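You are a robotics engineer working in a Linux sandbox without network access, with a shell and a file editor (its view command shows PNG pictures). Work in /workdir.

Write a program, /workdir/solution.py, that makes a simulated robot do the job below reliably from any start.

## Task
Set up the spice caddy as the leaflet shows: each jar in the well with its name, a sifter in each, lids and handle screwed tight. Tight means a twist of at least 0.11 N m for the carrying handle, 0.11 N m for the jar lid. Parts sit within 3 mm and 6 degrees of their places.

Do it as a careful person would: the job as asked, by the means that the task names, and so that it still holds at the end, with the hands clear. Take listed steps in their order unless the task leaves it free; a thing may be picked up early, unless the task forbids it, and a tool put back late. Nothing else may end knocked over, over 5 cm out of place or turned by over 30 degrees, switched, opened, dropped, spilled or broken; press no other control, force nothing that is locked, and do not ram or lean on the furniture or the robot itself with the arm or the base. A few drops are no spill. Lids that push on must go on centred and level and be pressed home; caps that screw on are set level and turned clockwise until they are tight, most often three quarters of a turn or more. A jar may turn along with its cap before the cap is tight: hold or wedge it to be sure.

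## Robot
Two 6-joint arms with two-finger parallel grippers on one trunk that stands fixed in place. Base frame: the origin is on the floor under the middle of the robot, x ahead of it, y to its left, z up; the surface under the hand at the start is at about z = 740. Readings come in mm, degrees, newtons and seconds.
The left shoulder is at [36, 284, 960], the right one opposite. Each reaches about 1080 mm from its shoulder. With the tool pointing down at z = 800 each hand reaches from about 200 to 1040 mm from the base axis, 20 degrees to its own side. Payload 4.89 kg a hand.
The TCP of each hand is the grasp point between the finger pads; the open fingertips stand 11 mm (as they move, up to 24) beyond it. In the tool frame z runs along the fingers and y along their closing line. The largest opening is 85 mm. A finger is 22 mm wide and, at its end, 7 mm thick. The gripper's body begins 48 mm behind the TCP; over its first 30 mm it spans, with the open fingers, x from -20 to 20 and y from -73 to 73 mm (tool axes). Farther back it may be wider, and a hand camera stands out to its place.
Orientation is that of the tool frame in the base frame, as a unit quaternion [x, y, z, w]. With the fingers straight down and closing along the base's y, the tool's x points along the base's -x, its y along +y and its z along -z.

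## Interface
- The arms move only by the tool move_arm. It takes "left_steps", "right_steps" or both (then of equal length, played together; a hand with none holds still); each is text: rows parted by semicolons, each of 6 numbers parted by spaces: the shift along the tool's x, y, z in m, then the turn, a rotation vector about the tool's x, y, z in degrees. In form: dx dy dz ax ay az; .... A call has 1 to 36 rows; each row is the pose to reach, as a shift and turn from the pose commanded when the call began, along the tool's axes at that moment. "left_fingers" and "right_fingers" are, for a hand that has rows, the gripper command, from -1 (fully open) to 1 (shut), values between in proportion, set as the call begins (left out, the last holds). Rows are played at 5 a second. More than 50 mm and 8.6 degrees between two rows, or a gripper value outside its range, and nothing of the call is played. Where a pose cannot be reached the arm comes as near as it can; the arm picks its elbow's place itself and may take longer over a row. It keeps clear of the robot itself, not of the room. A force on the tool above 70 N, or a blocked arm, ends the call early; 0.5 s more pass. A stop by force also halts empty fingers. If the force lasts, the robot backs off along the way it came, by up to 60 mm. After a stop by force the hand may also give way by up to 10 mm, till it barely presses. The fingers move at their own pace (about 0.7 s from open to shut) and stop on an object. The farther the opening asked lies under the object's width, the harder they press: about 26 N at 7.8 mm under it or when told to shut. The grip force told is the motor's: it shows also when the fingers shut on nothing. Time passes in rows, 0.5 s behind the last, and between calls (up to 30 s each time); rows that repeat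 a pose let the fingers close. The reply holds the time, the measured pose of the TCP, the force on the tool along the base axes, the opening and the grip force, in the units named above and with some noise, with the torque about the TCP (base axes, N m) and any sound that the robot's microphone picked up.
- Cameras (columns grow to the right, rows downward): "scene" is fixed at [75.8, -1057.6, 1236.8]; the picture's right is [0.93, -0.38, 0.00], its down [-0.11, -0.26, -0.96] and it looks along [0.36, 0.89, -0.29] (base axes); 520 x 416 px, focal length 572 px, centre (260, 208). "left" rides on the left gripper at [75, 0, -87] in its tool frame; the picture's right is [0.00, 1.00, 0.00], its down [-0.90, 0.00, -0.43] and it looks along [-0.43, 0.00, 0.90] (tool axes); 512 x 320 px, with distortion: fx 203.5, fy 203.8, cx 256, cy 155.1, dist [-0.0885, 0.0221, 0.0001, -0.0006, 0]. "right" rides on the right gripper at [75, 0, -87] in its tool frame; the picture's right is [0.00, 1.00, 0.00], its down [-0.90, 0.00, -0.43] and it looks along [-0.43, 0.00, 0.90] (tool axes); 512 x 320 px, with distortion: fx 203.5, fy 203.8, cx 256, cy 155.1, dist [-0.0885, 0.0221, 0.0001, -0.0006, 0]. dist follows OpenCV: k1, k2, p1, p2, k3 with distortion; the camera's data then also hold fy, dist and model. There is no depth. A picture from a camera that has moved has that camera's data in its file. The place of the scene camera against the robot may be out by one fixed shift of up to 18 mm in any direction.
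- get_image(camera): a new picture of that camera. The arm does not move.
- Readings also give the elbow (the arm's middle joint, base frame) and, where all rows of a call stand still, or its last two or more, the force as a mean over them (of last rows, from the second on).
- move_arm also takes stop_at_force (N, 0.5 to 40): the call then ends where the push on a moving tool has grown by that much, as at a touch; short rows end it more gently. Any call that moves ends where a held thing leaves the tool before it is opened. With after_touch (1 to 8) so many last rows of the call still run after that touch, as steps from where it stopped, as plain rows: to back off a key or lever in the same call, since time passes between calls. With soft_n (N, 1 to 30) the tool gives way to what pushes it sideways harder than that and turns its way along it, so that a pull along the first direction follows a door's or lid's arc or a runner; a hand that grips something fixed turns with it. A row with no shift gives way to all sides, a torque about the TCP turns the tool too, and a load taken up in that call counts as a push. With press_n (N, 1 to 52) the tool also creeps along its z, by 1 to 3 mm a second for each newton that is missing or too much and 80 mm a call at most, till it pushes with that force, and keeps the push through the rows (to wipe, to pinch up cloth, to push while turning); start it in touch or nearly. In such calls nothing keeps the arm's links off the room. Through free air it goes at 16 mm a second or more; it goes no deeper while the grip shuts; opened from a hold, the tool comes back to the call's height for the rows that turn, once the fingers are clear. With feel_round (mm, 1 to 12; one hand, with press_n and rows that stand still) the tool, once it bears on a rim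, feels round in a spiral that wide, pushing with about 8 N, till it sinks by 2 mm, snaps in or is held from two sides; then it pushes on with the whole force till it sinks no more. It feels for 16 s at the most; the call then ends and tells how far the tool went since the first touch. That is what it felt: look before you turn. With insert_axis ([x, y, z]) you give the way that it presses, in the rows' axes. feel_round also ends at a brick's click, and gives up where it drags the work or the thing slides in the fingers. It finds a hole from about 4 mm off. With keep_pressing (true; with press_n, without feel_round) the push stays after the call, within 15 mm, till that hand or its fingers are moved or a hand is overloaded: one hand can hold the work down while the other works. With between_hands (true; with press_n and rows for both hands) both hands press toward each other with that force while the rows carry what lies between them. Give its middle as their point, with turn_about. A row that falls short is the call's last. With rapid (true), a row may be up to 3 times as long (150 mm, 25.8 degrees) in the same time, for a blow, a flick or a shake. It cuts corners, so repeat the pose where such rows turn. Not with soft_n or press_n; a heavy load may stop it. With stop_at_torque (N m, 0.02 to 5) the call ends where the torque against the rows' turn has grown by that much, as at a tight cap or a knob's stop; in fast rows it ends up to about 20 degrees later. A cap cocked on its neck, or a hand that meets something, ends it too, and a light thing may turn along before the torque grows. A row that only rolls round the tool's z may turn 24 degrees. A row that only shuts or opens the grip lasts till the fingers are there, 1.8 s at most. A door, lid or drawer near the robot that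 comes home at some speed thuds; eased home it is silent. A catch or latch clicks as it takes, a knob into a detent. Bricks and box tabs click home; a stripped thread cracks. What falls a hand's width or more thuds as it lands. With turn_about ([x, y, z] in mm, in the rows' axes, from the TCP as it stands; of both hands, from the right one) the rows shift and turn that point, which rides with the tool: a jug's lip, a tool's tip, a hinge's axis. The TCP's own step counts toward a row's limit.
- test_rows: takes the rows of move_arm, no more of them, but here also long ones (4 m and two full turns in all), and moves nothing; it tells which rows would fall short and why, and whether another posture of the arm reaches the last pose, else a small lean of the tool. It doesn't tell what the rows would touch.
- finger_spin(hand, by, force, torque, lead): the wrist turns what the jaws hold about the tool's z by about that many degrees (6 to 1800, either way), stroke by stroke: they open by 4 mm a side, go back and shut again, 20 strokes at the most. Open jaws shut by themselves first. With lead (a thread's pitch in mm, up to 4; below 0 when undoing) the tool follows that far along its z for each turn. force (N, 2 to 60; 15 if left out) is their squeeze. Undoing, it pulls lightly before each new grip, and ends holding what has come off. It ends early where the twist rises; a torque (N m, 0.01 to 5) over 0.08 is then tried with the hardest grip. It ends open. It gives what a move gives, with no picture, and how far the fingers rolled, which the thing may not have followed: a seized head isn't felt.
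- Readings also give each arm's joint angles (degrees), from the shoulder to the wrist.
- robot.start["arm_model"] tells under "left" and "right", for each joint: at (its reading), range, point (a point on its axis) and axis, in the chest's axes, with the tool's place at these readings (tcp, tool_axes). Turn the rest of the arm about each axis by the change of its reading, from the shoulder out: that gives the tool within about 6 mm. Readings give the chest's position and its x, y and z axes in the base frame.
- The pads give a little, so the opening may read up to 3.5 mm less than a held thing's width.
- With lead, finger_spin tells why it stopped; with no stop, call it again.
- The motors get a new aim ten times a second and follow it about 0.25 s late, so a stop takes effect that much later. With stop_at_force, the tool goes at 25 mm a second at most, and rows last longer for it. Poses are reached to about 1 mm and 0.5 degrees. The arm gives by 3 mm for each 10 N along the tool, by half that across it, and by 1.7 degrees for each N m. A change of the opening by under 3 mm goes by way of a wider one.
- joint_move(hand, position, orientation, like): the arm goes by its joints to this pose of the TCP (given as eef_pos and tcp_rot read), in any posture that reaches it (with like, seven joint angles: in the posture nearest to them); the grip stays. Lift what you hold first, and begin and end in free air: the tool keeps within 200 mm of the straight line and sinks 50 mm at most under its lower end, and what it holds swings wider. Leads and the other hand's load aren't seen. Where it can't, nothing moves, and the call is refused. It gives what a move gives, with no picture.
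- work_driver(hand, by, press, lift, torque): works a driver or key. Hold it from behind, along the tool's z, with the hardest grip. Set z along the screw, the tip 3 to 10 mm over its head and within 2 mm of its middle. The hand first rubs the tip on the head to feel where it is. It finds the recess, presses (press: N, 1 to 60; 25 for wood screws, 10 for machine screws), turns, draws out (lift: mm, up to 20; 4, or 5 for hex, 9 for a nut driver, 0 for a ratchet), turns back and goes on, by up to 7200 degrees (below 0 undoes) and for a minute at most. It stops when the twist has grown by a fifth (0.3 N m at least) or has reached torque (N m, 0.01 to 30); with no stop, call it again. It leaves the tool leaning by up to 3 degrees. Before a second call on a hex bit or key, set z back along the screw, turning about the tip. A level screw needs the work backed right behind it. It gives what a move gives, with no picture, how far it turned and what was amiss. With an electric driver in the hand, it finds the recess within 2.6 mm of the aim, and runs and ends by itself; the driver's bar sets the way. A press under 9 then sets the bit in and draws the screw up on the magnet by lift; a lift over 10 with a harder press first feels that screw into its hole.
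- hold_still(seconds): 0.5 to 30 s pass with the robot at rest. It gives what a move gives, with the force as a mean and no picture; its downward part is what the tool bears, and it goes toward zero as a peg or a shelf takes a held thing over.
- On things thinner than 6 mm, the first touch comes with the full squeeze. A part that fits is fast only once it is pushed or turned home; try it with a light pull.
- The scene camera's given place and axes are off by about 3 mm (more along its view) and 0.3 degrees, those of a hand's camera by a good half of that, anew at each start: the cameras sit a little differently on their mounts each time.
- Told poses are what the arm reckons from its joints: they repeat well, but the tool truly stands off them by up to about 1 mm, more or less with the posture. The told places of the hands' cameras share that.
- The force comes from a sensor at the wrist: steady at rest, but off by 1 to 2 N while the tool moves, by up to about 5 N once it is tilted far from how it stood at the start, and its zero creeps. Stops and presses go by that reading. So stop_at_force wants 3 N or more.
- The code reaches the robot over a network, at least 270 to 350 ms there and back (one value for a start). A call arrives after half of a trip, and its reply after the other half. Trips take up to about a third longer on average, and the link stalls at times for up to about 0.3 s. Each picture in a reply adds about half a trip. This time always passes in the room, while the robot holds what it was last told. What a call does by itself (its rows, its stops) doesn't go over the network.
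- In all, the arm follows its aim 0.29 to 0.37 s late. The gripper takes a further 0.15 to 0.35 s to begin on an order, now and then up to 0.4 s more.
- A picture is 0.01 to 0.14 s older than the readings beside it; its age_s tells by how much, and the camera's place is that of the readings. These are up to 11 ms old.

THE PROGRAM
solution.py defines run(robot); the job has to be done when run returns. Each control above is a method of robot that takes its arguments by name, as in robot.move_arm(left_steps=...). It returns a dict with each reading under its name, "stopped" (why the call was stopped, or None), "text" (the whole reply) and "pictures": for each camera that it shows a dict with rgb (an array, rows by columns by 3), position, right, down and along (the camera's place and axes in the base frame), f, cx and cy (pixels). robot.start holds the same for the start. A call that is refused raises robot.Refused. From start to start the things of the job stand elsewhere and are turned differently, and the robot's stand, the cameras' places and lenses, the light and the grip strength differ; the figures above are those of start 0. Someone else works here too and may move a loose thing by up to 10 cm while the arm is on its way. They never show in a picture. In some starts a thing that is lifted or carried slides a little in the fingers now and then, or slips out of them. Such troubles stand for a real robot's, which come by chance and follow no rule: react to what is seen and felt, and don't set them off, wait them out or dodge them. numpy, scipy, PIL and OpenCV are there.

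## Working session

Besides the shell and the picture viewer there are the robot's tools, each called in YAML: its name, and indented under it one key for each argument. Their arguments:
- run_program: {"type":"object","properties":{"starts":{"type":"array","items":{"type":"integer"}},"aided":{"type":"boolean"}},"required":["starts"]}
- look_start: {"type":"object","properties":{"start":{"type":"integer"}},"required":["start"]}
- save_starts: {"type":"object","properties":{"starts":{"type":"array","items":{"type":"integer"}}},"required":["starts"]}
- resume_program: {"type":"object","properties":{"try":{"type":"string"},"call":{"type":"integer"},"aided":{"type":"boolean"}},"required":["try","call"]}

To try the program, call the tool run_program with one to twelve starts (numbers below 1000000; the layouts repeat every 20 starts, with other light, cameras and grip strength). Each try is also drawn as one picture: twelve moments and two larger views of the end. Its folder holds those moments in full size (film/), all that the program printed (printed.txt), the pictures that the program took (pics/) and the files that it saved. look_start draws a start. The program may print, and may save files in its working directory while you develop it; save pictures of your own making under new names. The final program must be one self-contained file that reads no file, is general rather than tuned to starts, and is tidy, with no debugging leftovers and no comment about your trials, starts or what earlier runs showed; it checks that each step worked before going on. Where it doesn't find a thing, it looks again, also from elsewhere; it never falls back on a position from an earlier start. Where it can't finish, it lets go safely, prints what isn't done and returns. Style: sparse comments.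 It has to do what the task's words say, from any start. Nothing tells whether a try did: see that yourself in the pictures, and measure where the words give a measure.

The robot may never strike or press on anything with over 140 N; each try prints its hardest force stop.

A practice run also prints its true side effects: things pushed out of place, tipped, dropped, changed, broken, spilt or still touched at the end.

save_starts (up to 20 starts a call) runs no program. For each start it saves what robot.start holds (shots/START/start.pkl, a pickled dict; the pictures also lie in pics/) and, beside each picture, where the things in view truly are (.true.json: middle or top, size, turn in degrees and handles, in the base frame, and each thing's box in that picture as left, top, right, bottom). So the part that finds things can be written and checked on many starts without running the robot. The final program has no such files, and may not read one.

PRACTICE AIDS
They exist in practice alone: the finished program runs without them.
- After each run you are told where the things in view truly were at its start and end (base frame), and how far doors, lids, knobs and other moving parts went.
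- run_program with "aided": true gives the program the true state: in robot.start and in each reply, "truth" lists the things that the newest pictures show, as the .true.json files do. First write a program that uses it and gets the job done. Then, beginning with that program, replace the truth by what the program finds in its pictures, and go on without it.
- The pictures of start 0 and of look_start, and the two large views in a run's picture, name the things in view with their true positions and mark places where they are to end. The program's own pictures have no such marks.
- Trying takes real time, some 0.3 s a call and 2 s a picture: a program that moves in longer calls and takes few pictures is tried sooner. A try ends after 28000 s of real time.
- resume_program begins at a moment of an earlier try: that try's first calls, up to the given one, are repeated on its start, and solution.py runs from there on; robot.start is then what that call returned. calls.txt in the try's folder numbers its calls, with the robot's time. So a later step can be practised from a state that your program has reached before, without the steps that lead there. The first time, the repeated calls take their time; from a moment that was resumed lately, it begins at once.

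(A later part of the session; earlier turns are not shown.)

View /tmp/lay.png

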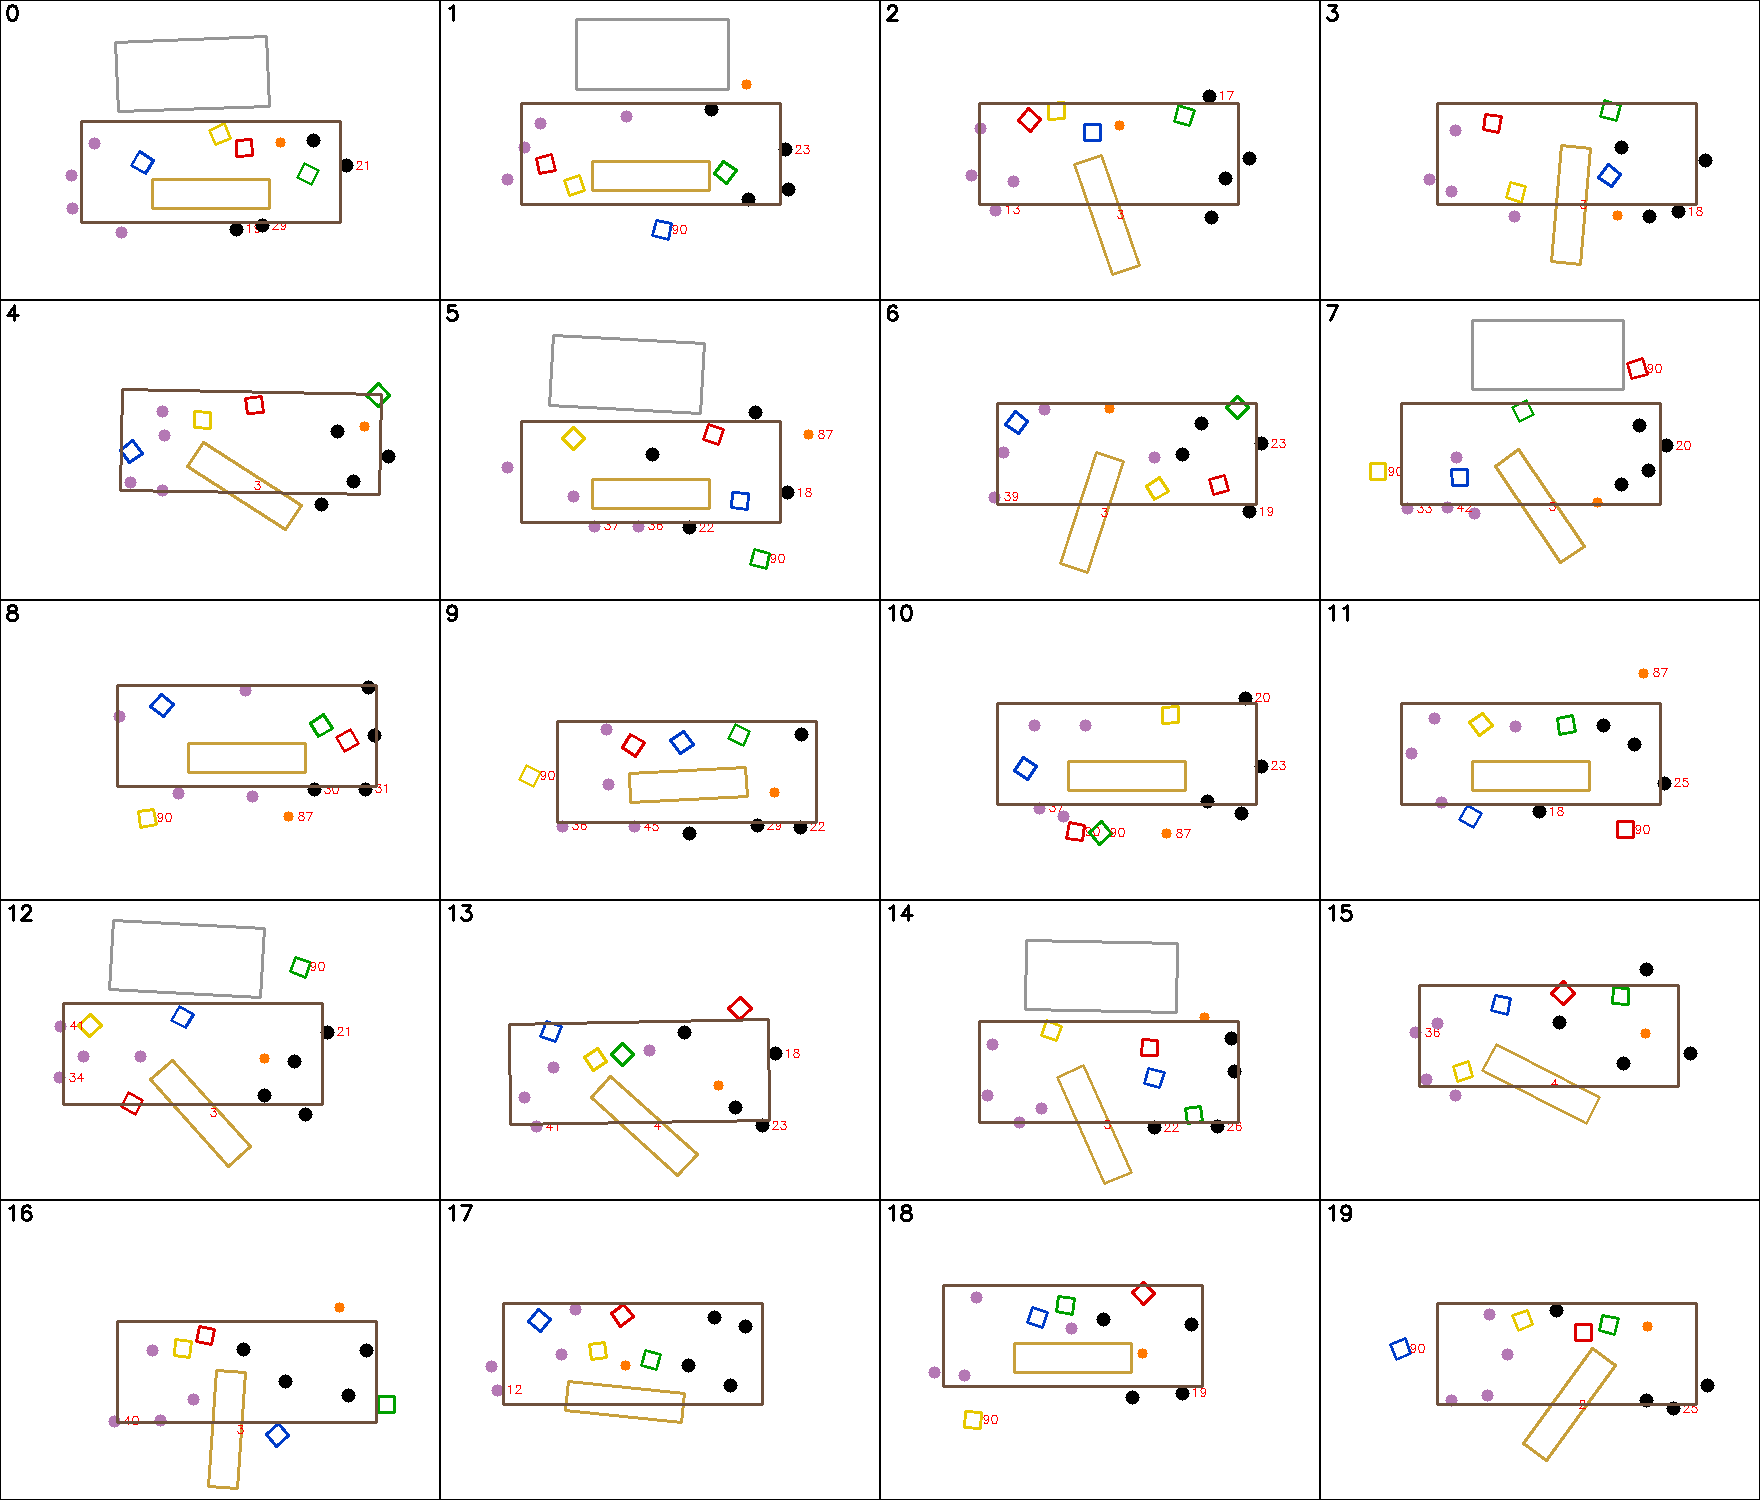

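```bash
cd /workdir; cat > /tmp/m.py <<'E'
import pickle,cv2,numpy as np
ims=[]
for s in range(20):
    d=pickle.load(open(f'shots/{s}/start.pkl','rb'))
    im=np.ascontiguousarray(d['pictures']['scene']['rgb'][...,::-1])
    im=cv2.resize(im,(520,416))
    cv2.putText(im,str(s),(5,20),0,.7,(0,255,255),2)
    ims.append(im)
cv2.imwrite('/tmp/sc1.png',np.vstack([np.hstack(ims[i*3:i*3+3]) for i in range(3)]))
d=pickle.load(open(f'shots/0/start.pkl','rb'))
print({k:(v if k!='rgb' else v.shape) for k,v in d['pictures']['left'].items()})
for s in range(20):
    d=pickle.load(open(f'shots/{s}/start.pkl','rb'))
    print(s,[(k,p['rgb'].shape[:2],p['f'],p['cx'],p['cy'],p.get('dist')) for k,p in d['pictures'].items() if k!='right'])
E
python3 /tmp/m.py
```

```text
{'position': array([ 497.9,  194.4, 1170.4]), 'right': array([-2.5e-03,  1.0e+00,  8.0e-04]), 'down': array([0.9035, 0.0019, 0.4287]), 'along': array([ 0.4287,  0.0018, -0.9035]), 'f': 203.5, 'cx': 256.0, 'cy': 155.1, 'fy': 203.8, 'dist': array([-0.0885,  0.0221,  0.0001, -0.0006,  0.    ]), 'model': 'radial', 'age_s': 0.051, 'rgb': (320, 512, 3)}
0 [('scene', (416, 520), 571.5, 260.0, 208.0, None), ('left', (320, 512), 203.5, 256.0, 155.1, array([-0.0885,  0.0221,  0.0001, -0.0006,  0.    ]))]
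1 [('scene', (416, 520), 471.0, 260.0, 208.0, None), ('left', (320, 512), 203.5, 256.0, 155.1, array([-0.0885,  0.0221,  0.0001, -0.0006,  0.    ]))]
2 [('scene', (416, 520), 478.5, 260.0, 208.0, None), ('left', (320, 512), 203.5, 256.0, 155.1, array([-0.0885,  0.0221,  0.0001, -0.0006,  0.    ]))]
3 [('scene', (416, 520), 495.8, 260.0, 208.0, None), ('left', (320, 512), 203.5, 256.0, 155.1, array([-0.0885,  0.0221,  0.0001, -0.0006,  0.    ]))]
4 [('scene', (416, 520), 441.6, 260.0, 208.0, None), ('left', (320, 512), 203.5, 256.0, 155.1, array([-0.0885,  0.0221,  0.0001, -0.0006,  0.    ]))]
5 [('scene', (416, 520), 536.3, 260.0, 208.0, None), ('left', (320, 512), 203.5, 256.0, 155.1, array([-0.0885,  0.0221,  0.0001, -0.0006,  0.    ]))]
6 [('scene', (416, 520), 571.5, 260.0, 208.0, None), ('left', (320, 512), 203.5, 256.0, 155.1, array([-0.0885,  0.0221,  0.0001, -0.0006,  0.    ]))]
7 [('scene', (416, 520), 571.5, 260.0, 208.0, None), ('left', (320, 512), 203.5, 256.0, 155.1, array([-0.0885,  0.0221,  0.0001, -0.0006,  0.    ]))]
8 [('scene', (416, 520), 571.5, 260.0, 208.0, None), ('left', (320, 512), 203.5, 256.0, 155.1, array([-0.0885,  0.0221,  0.0001, -0.0006,  0.    ]))]
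9 [('scene', (416, 520), 509.4, 260.0, 208.0, None), ('left', (320, 512), 203.5, 256.0, 155.1, array([-0.0885,  0.0221,  0.0001, -0.0006,  0.    ]))]
10 [('scene', (416, 520), 489.0, 260.0, 208.0, None), ('left', (320, 512), 203.5, 256.0, 155.1, array([-0.0885,  0.0221,  0.0001, -0.0006,  0.    ]))]
11 [('scene', (416, 520), 473.8, 260.0, 208.0, None), ('left', (320, 512), 203.5, 256.0, 155.1, array([-0.0885,  0.0221,  0.0001, -0.0006,  0.    ]))]
12 [('scene', (416, 520), 571.5, 260.0, 208.0, None), ('left', (320, 512), 203.5, 256.0, 155.1, array([-0.0885,  0.0221,  0.0001, -0.0006,  0.    ]))]
13 [('scene', (416, 520), 446.7, 260.0, 208.0, None), ('left', (320, 512), 203.5, 256.0, 155.1, array([-0.0885,  0.0221,  0.0001, -0.0006,  0.    ]))]
14 [('scene', (416, 520), 494.0, 260.0, 208.0, None), ('left', (320, 512), 203.5, 256.0, 155.1, array([-0.0885,  0.0221,  0.0001, -0.0006,  0.    ]))]
15 [('scene', (416, 520), 571.5, 260.0, 208.0, None), ('left', (320, 512), 203.5, 256.0, 155.1, array([-0.0885,  0.0221,  0.0001, -0.0006,  0.    ]))]
16 [('scene', (416, 520), 571.5, 260.0, 208.0, None), ('left', (320, 512), 203.5, 256.0, 155.1, array([-0.0885,  0.0221,  0.0001, -0.0006,  0.    ]))]
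17 [('scene', (416, 520), 521.0, 260.0, 208.0, None), ('left', (320, 512), 203.5, 256.0, 155.1, array([-0.0885,  0.0221,  0.0001, -0.0006,  0.    ]))]
18 [('scene', (416, 520), 549.4, 260.0, 208.0, None), ('left', (320, 512), 203.5, 256.0, 155.1, array([-0.0885,  0.0221,  0.0001, -0.0006,  0.    ]))]
19 [('scene', (416, 520), 512.1, 260.0, 208.0, None), ('left', (320, 512), 203.5, 256.0, 155.1, array([-0.0885,  0.0221,  0.0001, -0.0006,  0.    ]))]
```

View /tmp/sc1.png

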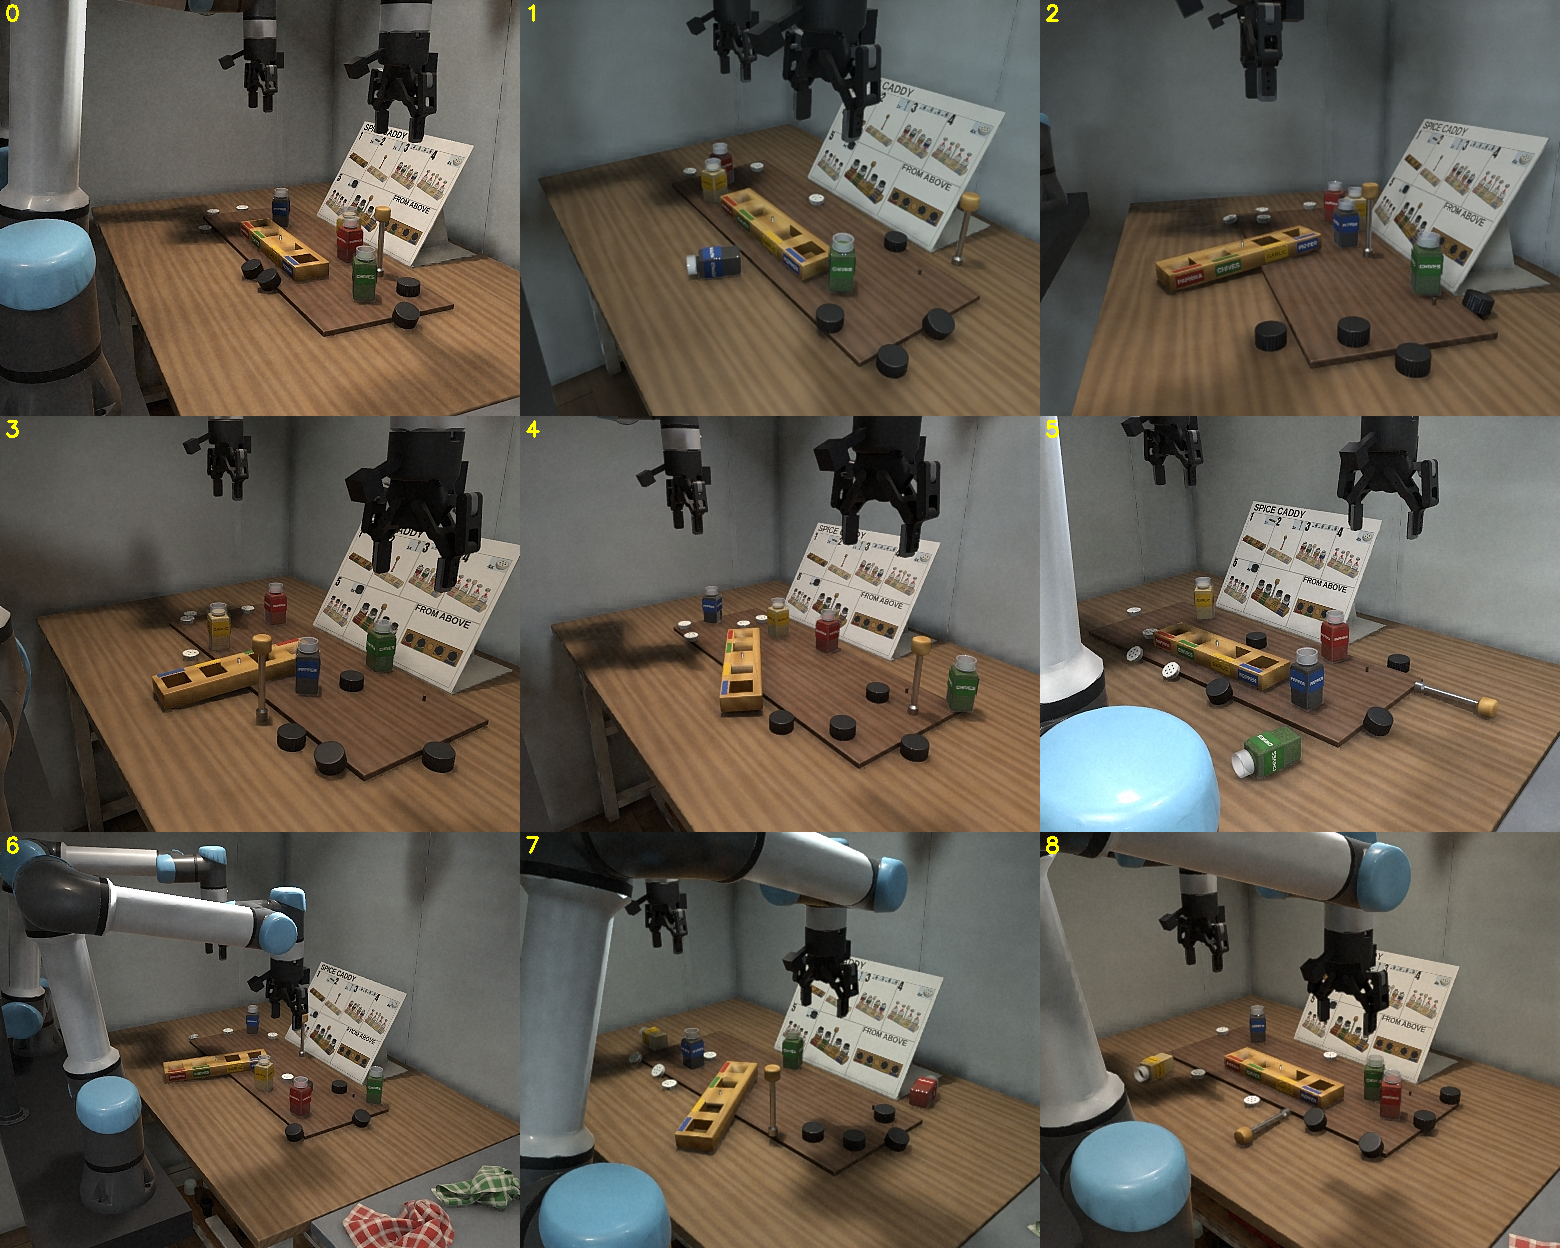

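```bash
mkdir -p /workdir/dev; cd /workdir; cat > dev/base0.py <<'E'
import numpy as np, cv2, pickle, os, time
from scipy.spatial.transform import Rotation as Rot
DOWN=np.diag([-1.,1,-1])
def Rz(a): return Rot.from_euler('z',a,degrees=True).as_matrix()
def Ry(a): return Rot.from_euler('y',a,degrees=True).as_matrix()
def Rx(a): return Rot.from_euler('x',a,degrees=True).as_matrix()
class B:
    def __init__(s,robot):
        s.r=robot; s.last=robot.start; s.shots=[]
    def pose(s,h):
        return np.array(s.last[h+'_eef_pos'],float),Rot.from_quat(s.last[h+'_tcp_rot']).as_matrix()
    def move(s,h,p,R=None,fingers=None,step=45,hold=0,**kw):
        p0,R0=s.pose(h)
        if R is None:R=R0
        d=R0.T@(np.array(p,float)-p0); w=Rot.from_matrix(R0.T@R).as_rotvec(degrees=True)
        n=int(max(1,np.ceil(np.linalg.norm(d)/step),np.ceil(np.linalg.norm(w)/8)))
        rows=[np.r_[d*i/n/1000,w*i/n] for i in range(1,n+1)]
        rows+=[rows[-1]]*hold
        kw[h+'_steps']=';'.join(' '.join('%.5f'%v for v in r) for r in rows)
        if fingers is not None: kw[h+'_fingers']=fingers
        s.last=s.r.move_arm(**kw)
        return s.last
    def pic(s,c):
        r=s.r.get_image(camera=c)
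        s.shots.append((r['pictures'][c],r.get('truth')))
        return r
    def save(s):
        pickle.dump(s.shots,open('shots.pkl','wb'))
E
cat dev/base0.py > solution.py; cat >> solution.py <<'E'
def run(robot):
    b=B(robot)
    print(os.getcwd(),os.cpu_count())
    R=Ry(-35)@DOWN
    cam=np.array([75,0,-87.])
    n=np.array([-0.87,0,0.5]); up=np.array([0.5,0,0.87])
    c=np.array([885,126,873.])
    t=time.time()
    r=b.move('left',c+n*260+up*0-R@cam,R)
    print(r['text'],r['pictures'].keys(),time.time()-t)
    print(r.keys())
    r=b.pic('left');print(r['text'],r.keys(),time.time()-t)
    for u,v in((130,60),(0,60),(-130,60),(-130,-50),(0,-50),(130,-50)):
        b.move('left',c+n*160+up*v+np.array([0,u,0])-R@cam+(np.array([0,0,60]) if v<0 and u<100 else 0),R)
        print(b.last['stopped'],time.time()-t)
        b.pic('left')
    b.move('left',[600,200,1050],DOWN)
    b.save()
E
```

```text
(no output)
```

look_start:
  start: 3

```text
clock: 0.0
left_eef_pos: [655.7, 208.9, 1074.8]
left_tcp_rot: [-0.002, 1.0, -0.001, 0.0]
left_wrist_force: [0.0, 0.0, 0.0]
left_wrist_torque: [0.0, 0.0, 0.0]
left_grip_width: 85.2
left_grasp_force: 0.0
left_joint angles: [7.2, 17.6, 0.0, 79.5, 97.1, 89.9, 7.4]
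left_elbow: [186.9, 397.2, 1364.9]
right_eef_pos: [557.3, -416.8, 1049.0]
right_tcp_rot: [0.0, 1.0, 0.0, 0.0]
right_wrist_force: [0.0, 0.0, 0.0]
right_wrist_torque: [0.0, 0.0, 0.0]
right_grip_width: 85.2
right_grasp_force: 0.1
right_joint angles: [-15.3, -0.2, 0.0, 104.1, 103.9, 90.0, -15.2]
right_elbow: [60.0, -413.0, 1385.0]
chest position: [-0.2, -0.2, 960.0]
chest axes: [[1.0, 0.0, 0.0], [0.0, 1.0, 0.0], [0.0, 0.0, 1.0]]
pictures: runs/003_start3/pics/000_scene.png, runs/003_start3/pics/000_right.png, runs/003_start3/pics/000_left.png
```

run_program:
  starts: [0]
  aided: true

```text
start 0: the program ran to its end; ended at 21 s after 15 calls; force stops 0; side effects: none; picture: runs/004_start0/film.png
truly, at the start (base frame, mm): spice caddy middle [575.0, 75.0, 775.0], turned -90.0 degrees; paprika jar middle [703.0, -18.0, 802.0], turned -177.0 degrees; sifter insert middle [534.0, 460.0, 747.0], turned -118.0 degrees; chives jar middle [630.0, -195.0, 802.0], turned 62.0 degrees; sifter insert middle [625.0, 463.0, 747.0], turned 75.0 degrees; garlic jar middle [740.0, 50.0, 802.0], turned 24.0 degrees; sifter insert middle [468.0, 325.0, 747.0], turned 82.0 degrees; pepper jar middle [661.0, 265.0, 802.0], turned 59.0 degrees; sifter insert middle [714.0, 398.0, 759.0], turned -11.0 degrees; carrying handle middle [717.0, -117.0, 827.0], turned -3.0 degrees; jar lid middle [477.0, 3.0, 758.0], turned -168.0 degrees; jar lid middle [723.0, -210.0, 764.0], turned -110.0 degrees; jar lid middle [653.0, -300.0, 759.0], turned 31.0 degrees; jar lid middle [486.0, -67.0, 761.0], turned -16.0 degrees; short walnut board middle [635.0, 75.0, 752.0], turned -90.0 degrees; spice caddy leaflet middle [907.0, 126.0, 873.0], turned -88.0 degrees
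truly, at the end (base frame, mm): spice caddy middle [575.0, 75.0, 775.0], turned -90.0 degrees; paprika jar middle [703.0, -18.0, 802.0], turned -177.0 degrees; sifter insert middle [534.0, 460.0, 747.0], turned -118.0 degrees; chives jar middle [630.0, -195.0, 802.0], turned 62.0 degrees; sifter insert middle [625.0, 463.0, 747.0], turned 75.0 degrees; garlic jar middle [740.0, 50.0, 802.0], turned 24.0 degrees; sifter insert middle [468.0, 325.0, 747.0], turned 82.0 degrees; pepper jar middle [661.0, 265.0, 802.0], turned 59.0 degrees; carrying handle middle [717.0, -117.0, 827.0], turned -3.0 degrees; jar lid middle [477.0, 3.0, 758.0], turned -168.0 degrees; jar lid middle [723.0, -210.0, 764.0], turned -110.0 degrees; jar lid middle [653.0, -300.0, 759.0], turned 31.0 degrees; jar lid middle [486.0, -67.0, 761.0], turned -16.0 degrees; short walnut board middle [635.0, 75.0, 752.0], turned -90.0 degrees; spice caddy leaflet middle [907.0, 126.0, 873.0], turned -88.0 degrees
/workdir/runs/004_start0 2
clock: 2.2
left_eef_pos: [770.4, 125.2, 974.9]
left_tcp_rot: [0.002, 0.954, -0.001, 0.301]
left_wrist_force: [2.5, 0.3, 0.0]
left_wrist_torque: [-0.06, 0.26, -0.09]
left_grip_width: 85.2
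left_grasp_force: 0.1
left_joint angles: [15.2, 30.3, 0.0, 92.0, 156.4, 98.5, 12.4]
left_elbow: [265.0, 356.9, 1327.1]
right_eef_pos: [607.9, -301.0, 1092.5]
right_tcp_rot: [0.001, 1.0, 0.0, -0.001]
right_wrist_force: [0.5, -0.6, 0.0]
right_wrist_torque: [0.1, 0.09, 0.01]
right_grip_width: 85.2
right_grasp_force: 0.1
right_joint angles: [-1.6, 7.5, 0.0, 89.4, 96.8, 90.0, -1.5]
right_elbow: [116.1, -415.1, 1380.8]
left joints allow a turn about the tool's z of: [180.0, -160.0]
chest position: [0.3, -0.1, 960.0]
chest axes: [[1.0, -0.0001, -0.0001], [0.0001, 1.0, 0.0], [0.0001, 0.0, 1.0]] dict_keys([]) 1.6011767387390137
dict_keys(['stopped', 'text', 'clock', 'left_eef_pos', 'left_tcp_rot', 'left_wrist_force', 'left_wrist_torque', 'left_grip_width', 'left_grasp_force', 'left_joint angles', 'left_elbow', 'right_eef_pos', 'right_tcp_rot', 'right_wrist_force', 'right_wrist_torque', 'right_grip_width', 'right_grasp_force', 'right_joint angles', 'right_elbow', "left joints allow a turn about the tool's z of", 'chest position', 'chest axes', 'truth', 'pictures'])
taken dict_keys(['stopped', 'text', 'taken', 'truth', 'pictures']) 2.7629430294036865
None 4.248574256896973
None 6.973437786102295
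None 9.229243278503418
None 11.203941822052002
None 12.933860063552856
None 14.927316904067993
```

View /workdir/runs/003_start3/pics/000_scene.png

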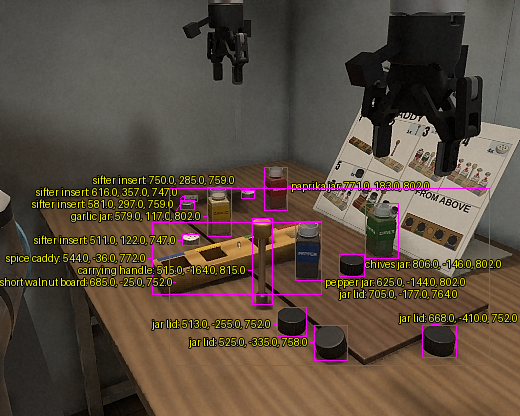

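```bash
cd /workdir; ls runs/004_start0 runs/004_start0/pics; cat runs/004_start0/calls.txt | cut -c1-200; python3 -c "
import pickle,cv2,numpy as np
S=pickle.load(open('runs/004_start0/shots.pkl','rb'))
ims=[cv2.resize(np.ascontiguousarray(p['rgb'][::-1,::-1,::-1]),None,fx=2,fy=2,interpolation=cv2.INTER_CUBIC) for p,t in S]
cv2.imwrite('/tmp/a.png',np.vstack([np.hstack(ims[0:2]),np.hstack(ims[2:4])]))
cv2.imwrite('/tmp/b.png',np.vstack([np.hstack(ims[4:6]),np.hstack([ims[6],ims[6]*0])]))
"
```

```text
runs/004_start0:
calls.txt
film
film.png
pics
printed.txt
shots.pkl
solution.py

runs/004_start0/pics:
000_left.json
000_left.png
000_right.json
000_right.png
000_scene.json
000_scene.png
002_left.json
002_left.png
004_left.json
004_left.png
007_left.json
007_left.png
009_left.json
009_left.png
012_left.json
012_left.png
014_left.json
014_left.png
016_left.json
016_left.png
1 2.2 s move_arm
2 2.5 s get_image
3 4.5 s move_arm
4 4.9 s get_image
5 6.7 s move_arm
6 7.1 s get_image
7 10.0 s move_arm
8 10.3 s get_image
9 12.9 s move_arm
10 13.2 s get_image
11 15.0 s move_arm
12 15.4 s get_image
13 17.5 s move_arm
14 17.9 s get_image
15 20.4 s move_arm
```

View /tmp/a.png

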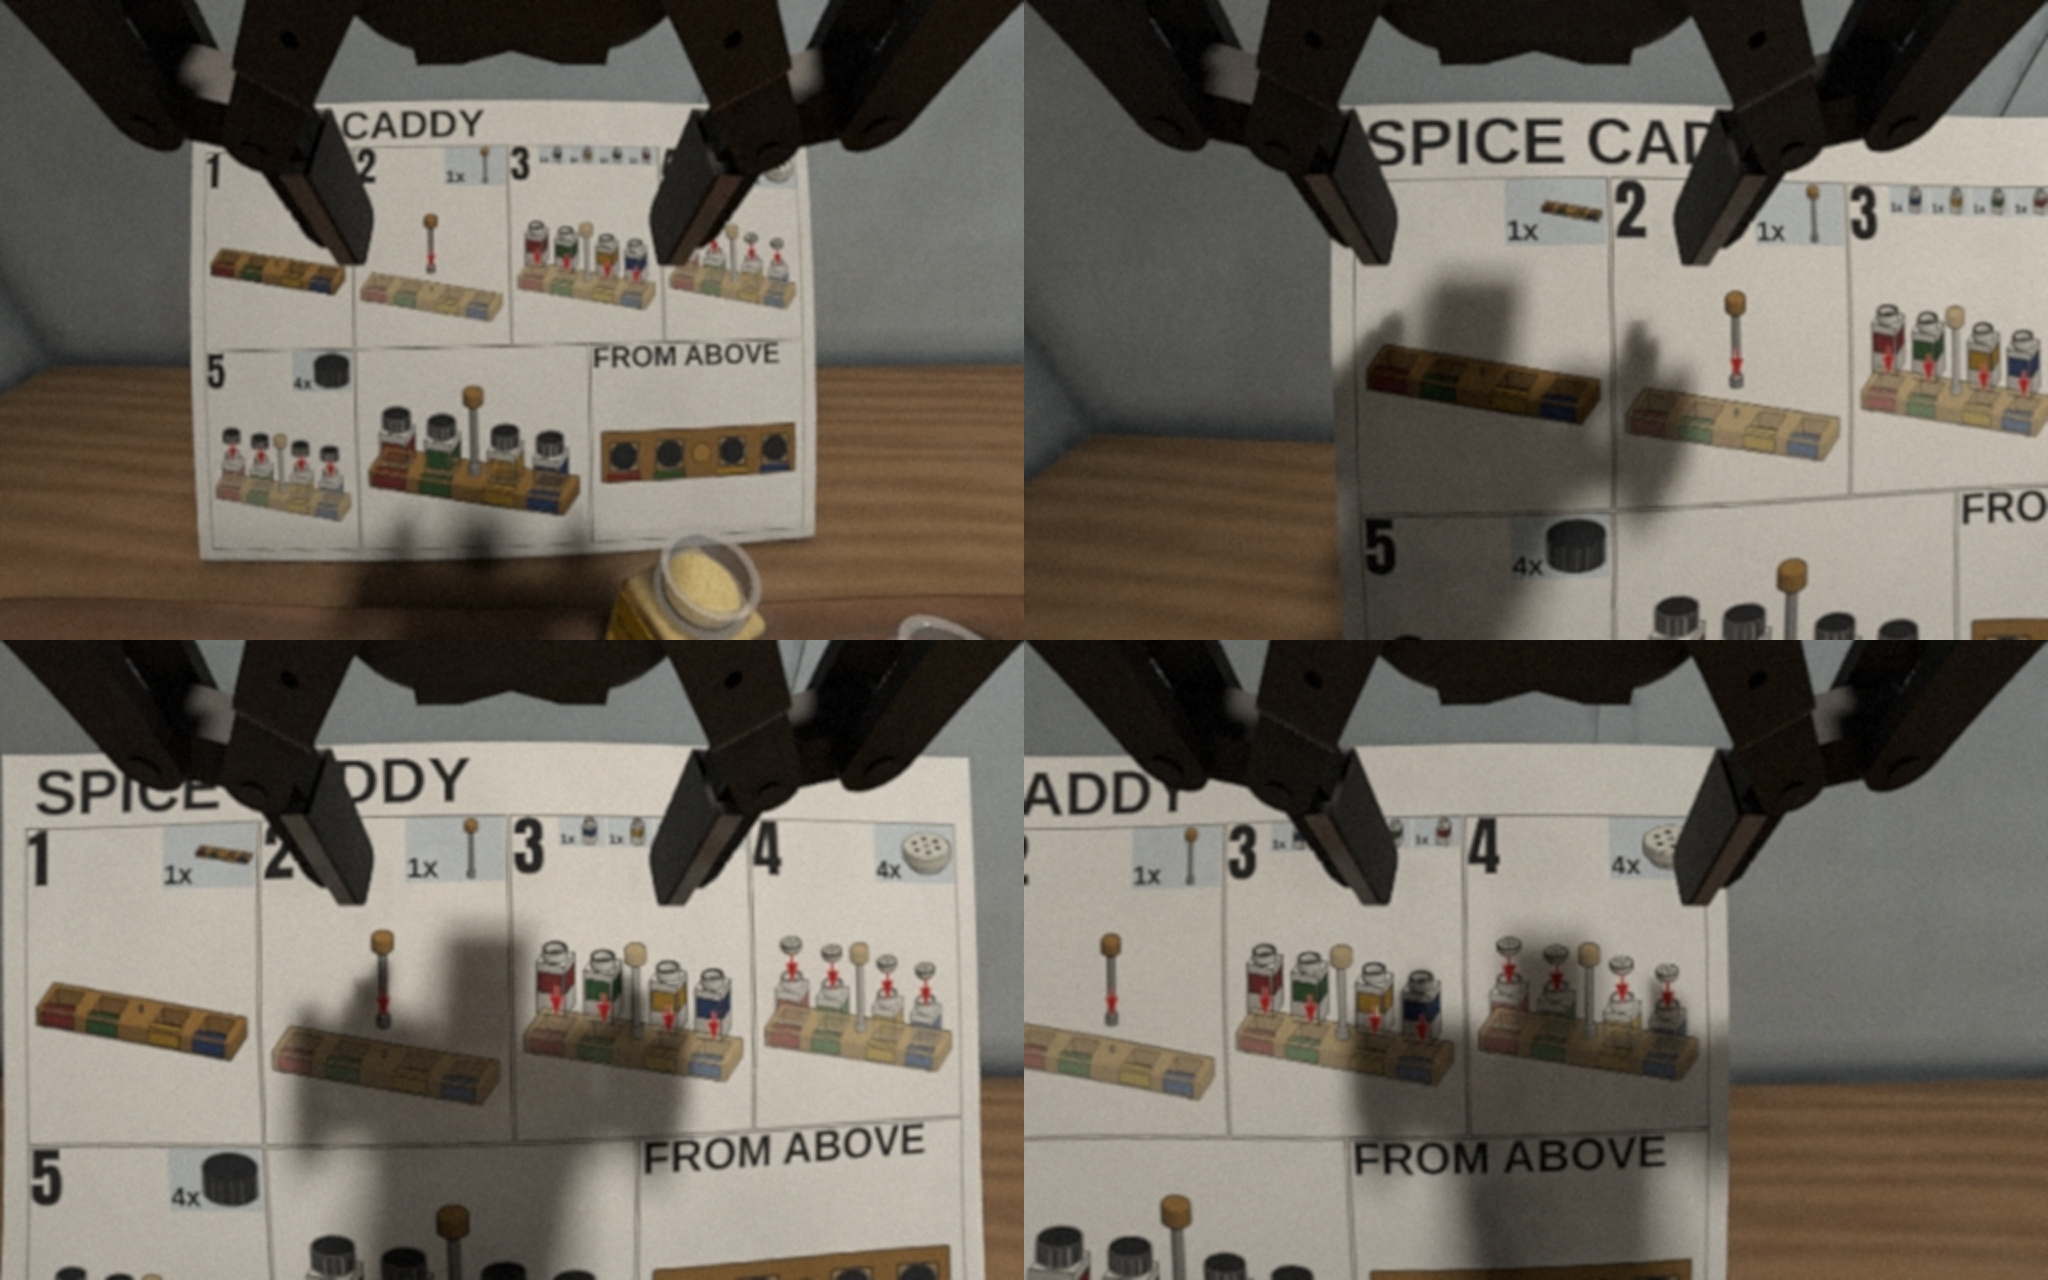

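```bash
cd /workdir; cat dev/base0.py > solution.py; cat >> solution.py <<'E'
CAM=np.array([75,0,-87.]); AL=np.array([-0.4287,0,0.9035])
def view(b,h,t,dist,R):
    b.move(h,np.array(t)-R@(CAM+AL*dist),R,hold=1)
    b.pic(h)
def P(r,h): print(r['clock'],r['stopped'],r[h+'_eef_pos'],r[h+'_wrist_force'],r[h+'_wrist_torque'],r[h+'_grip_width'],r[h+'_grasp_force'])
def run(robot):
    b=B(robot)
    view(b,'left',[575,75,787],200,Ry(25)@DOWN)
    view(b,'left',[575,75,787],160,DOWN)
    view(b,'left',[575,170,787],150,DOWN)
    b.move('left',[500,170,900],DOWN)
    view(b,'left',[575,75,787],200,Ry(-35)@DOWN)
    b.move('left',[500,170,900],DOWN)
    view(b,'left',[661,265,810],190,Ry(-55)@DOWN)
    b.move('left',[560,265,920],DOWN)
    view(b,'left',[661,265,852],135,DOWN)
    b.move('left',[534,460,900],DOWN)
    view(b,'left',[534,460,754],130,DOWN)
    view(b,'left',[534,460,754],150,Ry(-45)@DOWN)
    b.move('left',[534,460,800],DOWN,fingers=-0.3)
    P(b.move('left',[534,460,768],DOWN),'left')
    P(b.move('left',[534,460,768],DOWN,fingers=1,hold=4),'left')
    b.pic('left')
    b.move('left',[534,460,950],DOWN)
    b.move('left',[500,100,1000],Rz(-90)@Ry(-80)@DOWN)
    P(b.last,'left')
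    b.pic('left')
    view(b,'right',[723,-210,776],140,Rz(90)@DOWN)
    b.move('right',[723,-250,950])
    b.move('right',[500,-150,1000])
    view(b,'right',[500,80,995],170,Rz(90)@Ry(-60)@DOWN)
    b.pic('left')
    view(b,'right',[500,80,995],170,Rz(40)@Ry(-50)@DOWN)
    b.pic('left')
    b.move('right',[500,-150,1000])
    b.move('left',[500,100,1000],Rz(-90)@DOWN)
    view(b,'right',[500,100,980],200,Rz(90)@Ry(-65)@DOWN)
    b.move('left',[500,100,900],DOWN)
    b.pic('right')
    b.move('left',[500,100,900],Rz(90)@DOWN)
    b.pic('right')
    b.pic('scene')
    b.save()
E
cat > dev/sheet.py <<'E'
import pickle,cv2,numpy as np,sys
S=pickle.load(open(sys.argv[1]+'/shots.pkl','rb'))
idx=eval(sys.argv[2]); z=float(sys.argv[3]); n=int(sys.argv[4])
crop=eval(sys.argv[5]) if len(sys.argv)>5 else (0,0,512,320)
ims=[]
for i in idx:
    p=S[i][0] if isinstance(S[i],tuple) else S[i]
    im=p['rgb']
    if im.shape[:2]!=(320,512): im=cv2.resize(im,(512,320))
    im=cv2.resize(np.ascontiguousarray(im[crop[1]:crop[3],crop[0]:crop[2],::-1]),None,fx=z,fy=z,interpolation=cv2.INTER_CUBIC)
    cv2.putText(im,str(i),(5,20),0,.7,(0,255,255),2); ims.append(im)
while len(ims)%n: ims.append(ims[0]*0)
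cv2.imwrite('/tmp/a.png',np.vstack([np.hstack(ims[i:i+n]) for i in range(0,len(ims),n)]))
E
```

```text
(no output)
```

run_program:
  starts: [0]
  aided: true

```text
start 0: the program ran to its end; ended at 75 s after 46 calls; force stops 1, the hardest at 70 N; side effects: none; picture: runs/005_start0/film.png
truly, at the start (base frame, mm): spice caddy middle [575.0, 75.0, 775.0], turned -90.0 degrees; paprika jar middle [703.0, -18.0, 802.0], turned -177.0 degrees; sifter insert middle [534.0, 460.0, 747.0], turned -118.0 degrees; chives jar middle [630.0, -195.0, 802.0], turned 62.0 degrees; sifter insert middle [625.0, 463.0, 747.0], turned 75.0 degrees; garlic jar middle [740.0, 50.0, 802.0], turned 24.0 degrees; sifter insert middle [468.0, 325.0, 747.0], turned 82.0 degrees; pepper jar middle [661.0, 265.0, 802.0], turned 59.0 degrees; sifter insert middle [714.0, 398.0, 759.0], turned -11.0 degrees; carrying handle middle [717.0, -117.0, 827.0], turned -3.0 degrees; jar lid middle [477.0, 3.0, 758.0], turned -168.0 degrees; jar lid middle [723.0, -210.0, 764.0], turned -110.0 degrees; jar lid middle [653.0, -300.0, 759.0], turned 31.0 degrees; jar lid middle [486.0, -67.0, 761.0], turned -16.0 degrees; short walnut board middle [635.0, 75.0, 752.0], turned -90.0 degrees; spice caddy leaflet middle [907.0, 126.0, 873.0], turned -88.0 degrees
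truly, at the end (base frame, mm): spice caddy middle [575.0, 75.0, 775.0], turned -90.0 degrees; paprika jar middle [703.0, -18.0, 802.0], turned -177.0 degrees; sifter insert middle [535.0, 454.0, 747.0], turned -127.0 degrees; chives jar middle [630.0, -195.0, 802.0], turned 62.0 degrees; sifter insert middle [625.0, 463.0, 747.0], turned 75.0 degrees; garlic jar middle [740.0, 50.0, 802.0], turned 24.0 degrees; sifter insert middle [468.0, 325.0, 747.0], turned 82.0 degrees; pepper jar middle [661.0, 265.0, 802.0], turned 59.0 degrees; carrying handle middle [717.0, -117.0, 827.0], turned -3.0 degrees; jar lid middle [477.0, 3.0, 759.0], turned -168.0 degrees; jar lid middle [723.0, -210.0, 764.0], turned -110.0 degrees; jar lid middle [653.0, -300.0, 759.0], turned 30.0 degrees; jar lid middle [486.0, -67.0, 761.0], turned -16.0 degrees; short walnut board middle [635.0, 75.0, 752.0], turned -90.0 degrees; spice caddy leaflet middle [907.0, 126.0, 873.0], turned -88.0 degrees
33.4 None [533.9, 460.4, 770.7] [-1.8, -1.5, 9.3] [-0.28, 0.06, -0.01] 56.8 2.6
35.1 stopped in row 5 (left hand): the force on the tool passed its limit at 70 N (the readings are from after the stop); the commanded pose is now the measured one [535.3, 459.1, 777.9] [-1.7, 3.7, 11.0] [-0.07, 0.12, 0.0] 21.2 12.2
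42.0 None [500.0, 100.4, 999.5] [5.7, -2.1, 1.7] [0.16, 0.01, -0.65] 26.4 0.1
```

```bash
cd /workdir; python3 dev/sheet.py runs/005_start0 "range(0,9)" 1.3 3; python3 -c "
import pickle
S=pickle.load(open('runs/005_start0/shots.pkl','rb'))
print(len(S))
for p,t in S[5:10]:
    print([ (x['centre'],x['yaw']) for x in (t['things'] if isinstance(t,dict) else t) if 'sifter' in x['name']])
print(S[0][1])
"
```

```text
19
[([534.0, 460.0, 747.0], -118.0), ([625.0, 463.0, 747.0], 75.0), ([468.0, 325.0, 747.0], 82.0), ([714.0, 398.0, 759.0], -11.0)]
[([534.0, 460.0, 747.0], -118.0), ([625.0, 463.0, 747.0], 75.0), ([468.0, 325.0, 747.0], 82.0), ([714.0, 398.0, 759.0], -11.0)]
[([534.0, 460.0, 747.0], -118.0), ([625.0, 463.0, 747.0], 75.0), ([468.0, 325.0, 747.0], 82.0), ([714.0, 398.0, 759.0], -11.0)]
[([535.0, 454.0, 747.0], -127.0), ([625.0, 463.0, 747.0], 75.0), ([468.0, 325.0, 747.0], 82.0)]
[([535.0, 454.0, 747.0], -127.0), ([625.0, 463.0, 747.0], 75.0), ([468.0, 325.0, 747.0], 82.0)]
[{'name': 'spice caddy', 'centre': [575.0, 75.0, 775.0], 'size': [324.0, 80.0, 47.0], 'yaw': -90.0, 'tilt': 0, 'foot_top_z': [752.0, 799.0]}, {'name': 'paprika jar', 'centre': [703.0, -18.0, 802.0], 'size': [44.0, 44.0, 100.0], 'yaw': -177.0, 'tilt': 0, 'foot_top_z': [752.0, 852.0]}, {'name': 'sifter insert', 'centre': [534.0, 460.0, 747.0], 'size': [35.0, 35.0, 14.0], 'yaw': -118.0, 'tilt': 0, 'foot_top_z': [740.0, 754.0]}, {'name': 'chives jar', 'centre': [630.0, -195.0, 802.0], 'size': [44.0, 44.0, 100.0], 'yaw': 62.0, 'tilt': 0, 'foot_top_z': [752.0, 852.0]}, {'name': 'sifter insert', 'centre': [625.0, 463.0, 747.0], 'size': [35.0, 35.0, 14.0], 'yaw': 75.0, 'tilt': 0, 'foot_top_z': [740.0, 754.0]}, {'name': 'garlic jar', 'centre': [740.0, 50.0, 802.0], 'size': [44.0, 44.0, 100.0], 'yaw':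 24.0, 'tilt': 0, 'foot_top_z': [752.0, 852.0]}, {'name': 'sifter insert', 'centre': [468.0, 325.0, 747.0], 'size': [35.0, 35.0, 14.0], 'yaw': 82.0, 'tilt': 0, 'foot_top_z': [740.0, 754.0]}, {'name': 'pepper jar', 'centre': [661.0, 265.0, 802.0], 'size': [44.0, 44.0, 100.0], 'yaw': 59.0, 'tilt': 0, 'foot_top_z': [752.0, 852.0]}, {'name': 'sifter insert', 'centre': [714.0, 398.0, 759.0], 'size': [35.0, 35.0, 14.0], 'yaw': -11.0, 'tilt': 0, 'foot_top_z': [752.0, 766.0]}, {'name': 'carrying handle', 'centre': [717.0, -117.0, 827.0], 'size': [32.0, 32.0, 150.0], 'yaw': -3.0, 'tilt': 0, 'foot_top_z': [752.0, 902.0]}, {'name': 'jar lid', 'centre': [477.0, 3.0, 758.0], 'size': [44.0, 44.0, 24.0], 'yaw': -168.0, 'tilt': 19, 'foot_top_z': [739.0, 778.0]}, {'name': 'jar lid', 'centre': [723.0, -210.0, 764.0], 'size': [44.0, 44.0, 24.0], 'yaw': -110.0, 'tilt': 0, 'foot_top_z': [752.0, 776.0]}, {'name': 'jar lid', 'centre': [653.0, -300.0, 759.0], 'size': [44.0, 44.0, 24.0], 'yaw': 31.0, 'tilt': 21, 'foot_top_z': [737.0, 781.0]}, {'name': 'jar lid', 'centre': [486.0, -67.0, 761.0], 'size': [44.0, 44.0, 24.0], 'yaw': -16.0, 'tilt': 29, 'foot_top_z': [737.0, 784.0]}, {'name': 'short walnut board', 'centre': [635.0, 75.0, 752.0], 'size': [720.0, 280.0, 24.0], 'yaw': -90.0, 'tilt': 0, 'foot_top_z': [740.0, 764.0]}, {'name': 'spice caddy leaflet', 'centre': [907.0, 126.0, 873.0], 'size': [420.0, 193.0, 265.0], 'yaw': -88.0, 'tilt': 0, 'foot_top_z': [740.0, 1005.0]}]
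```

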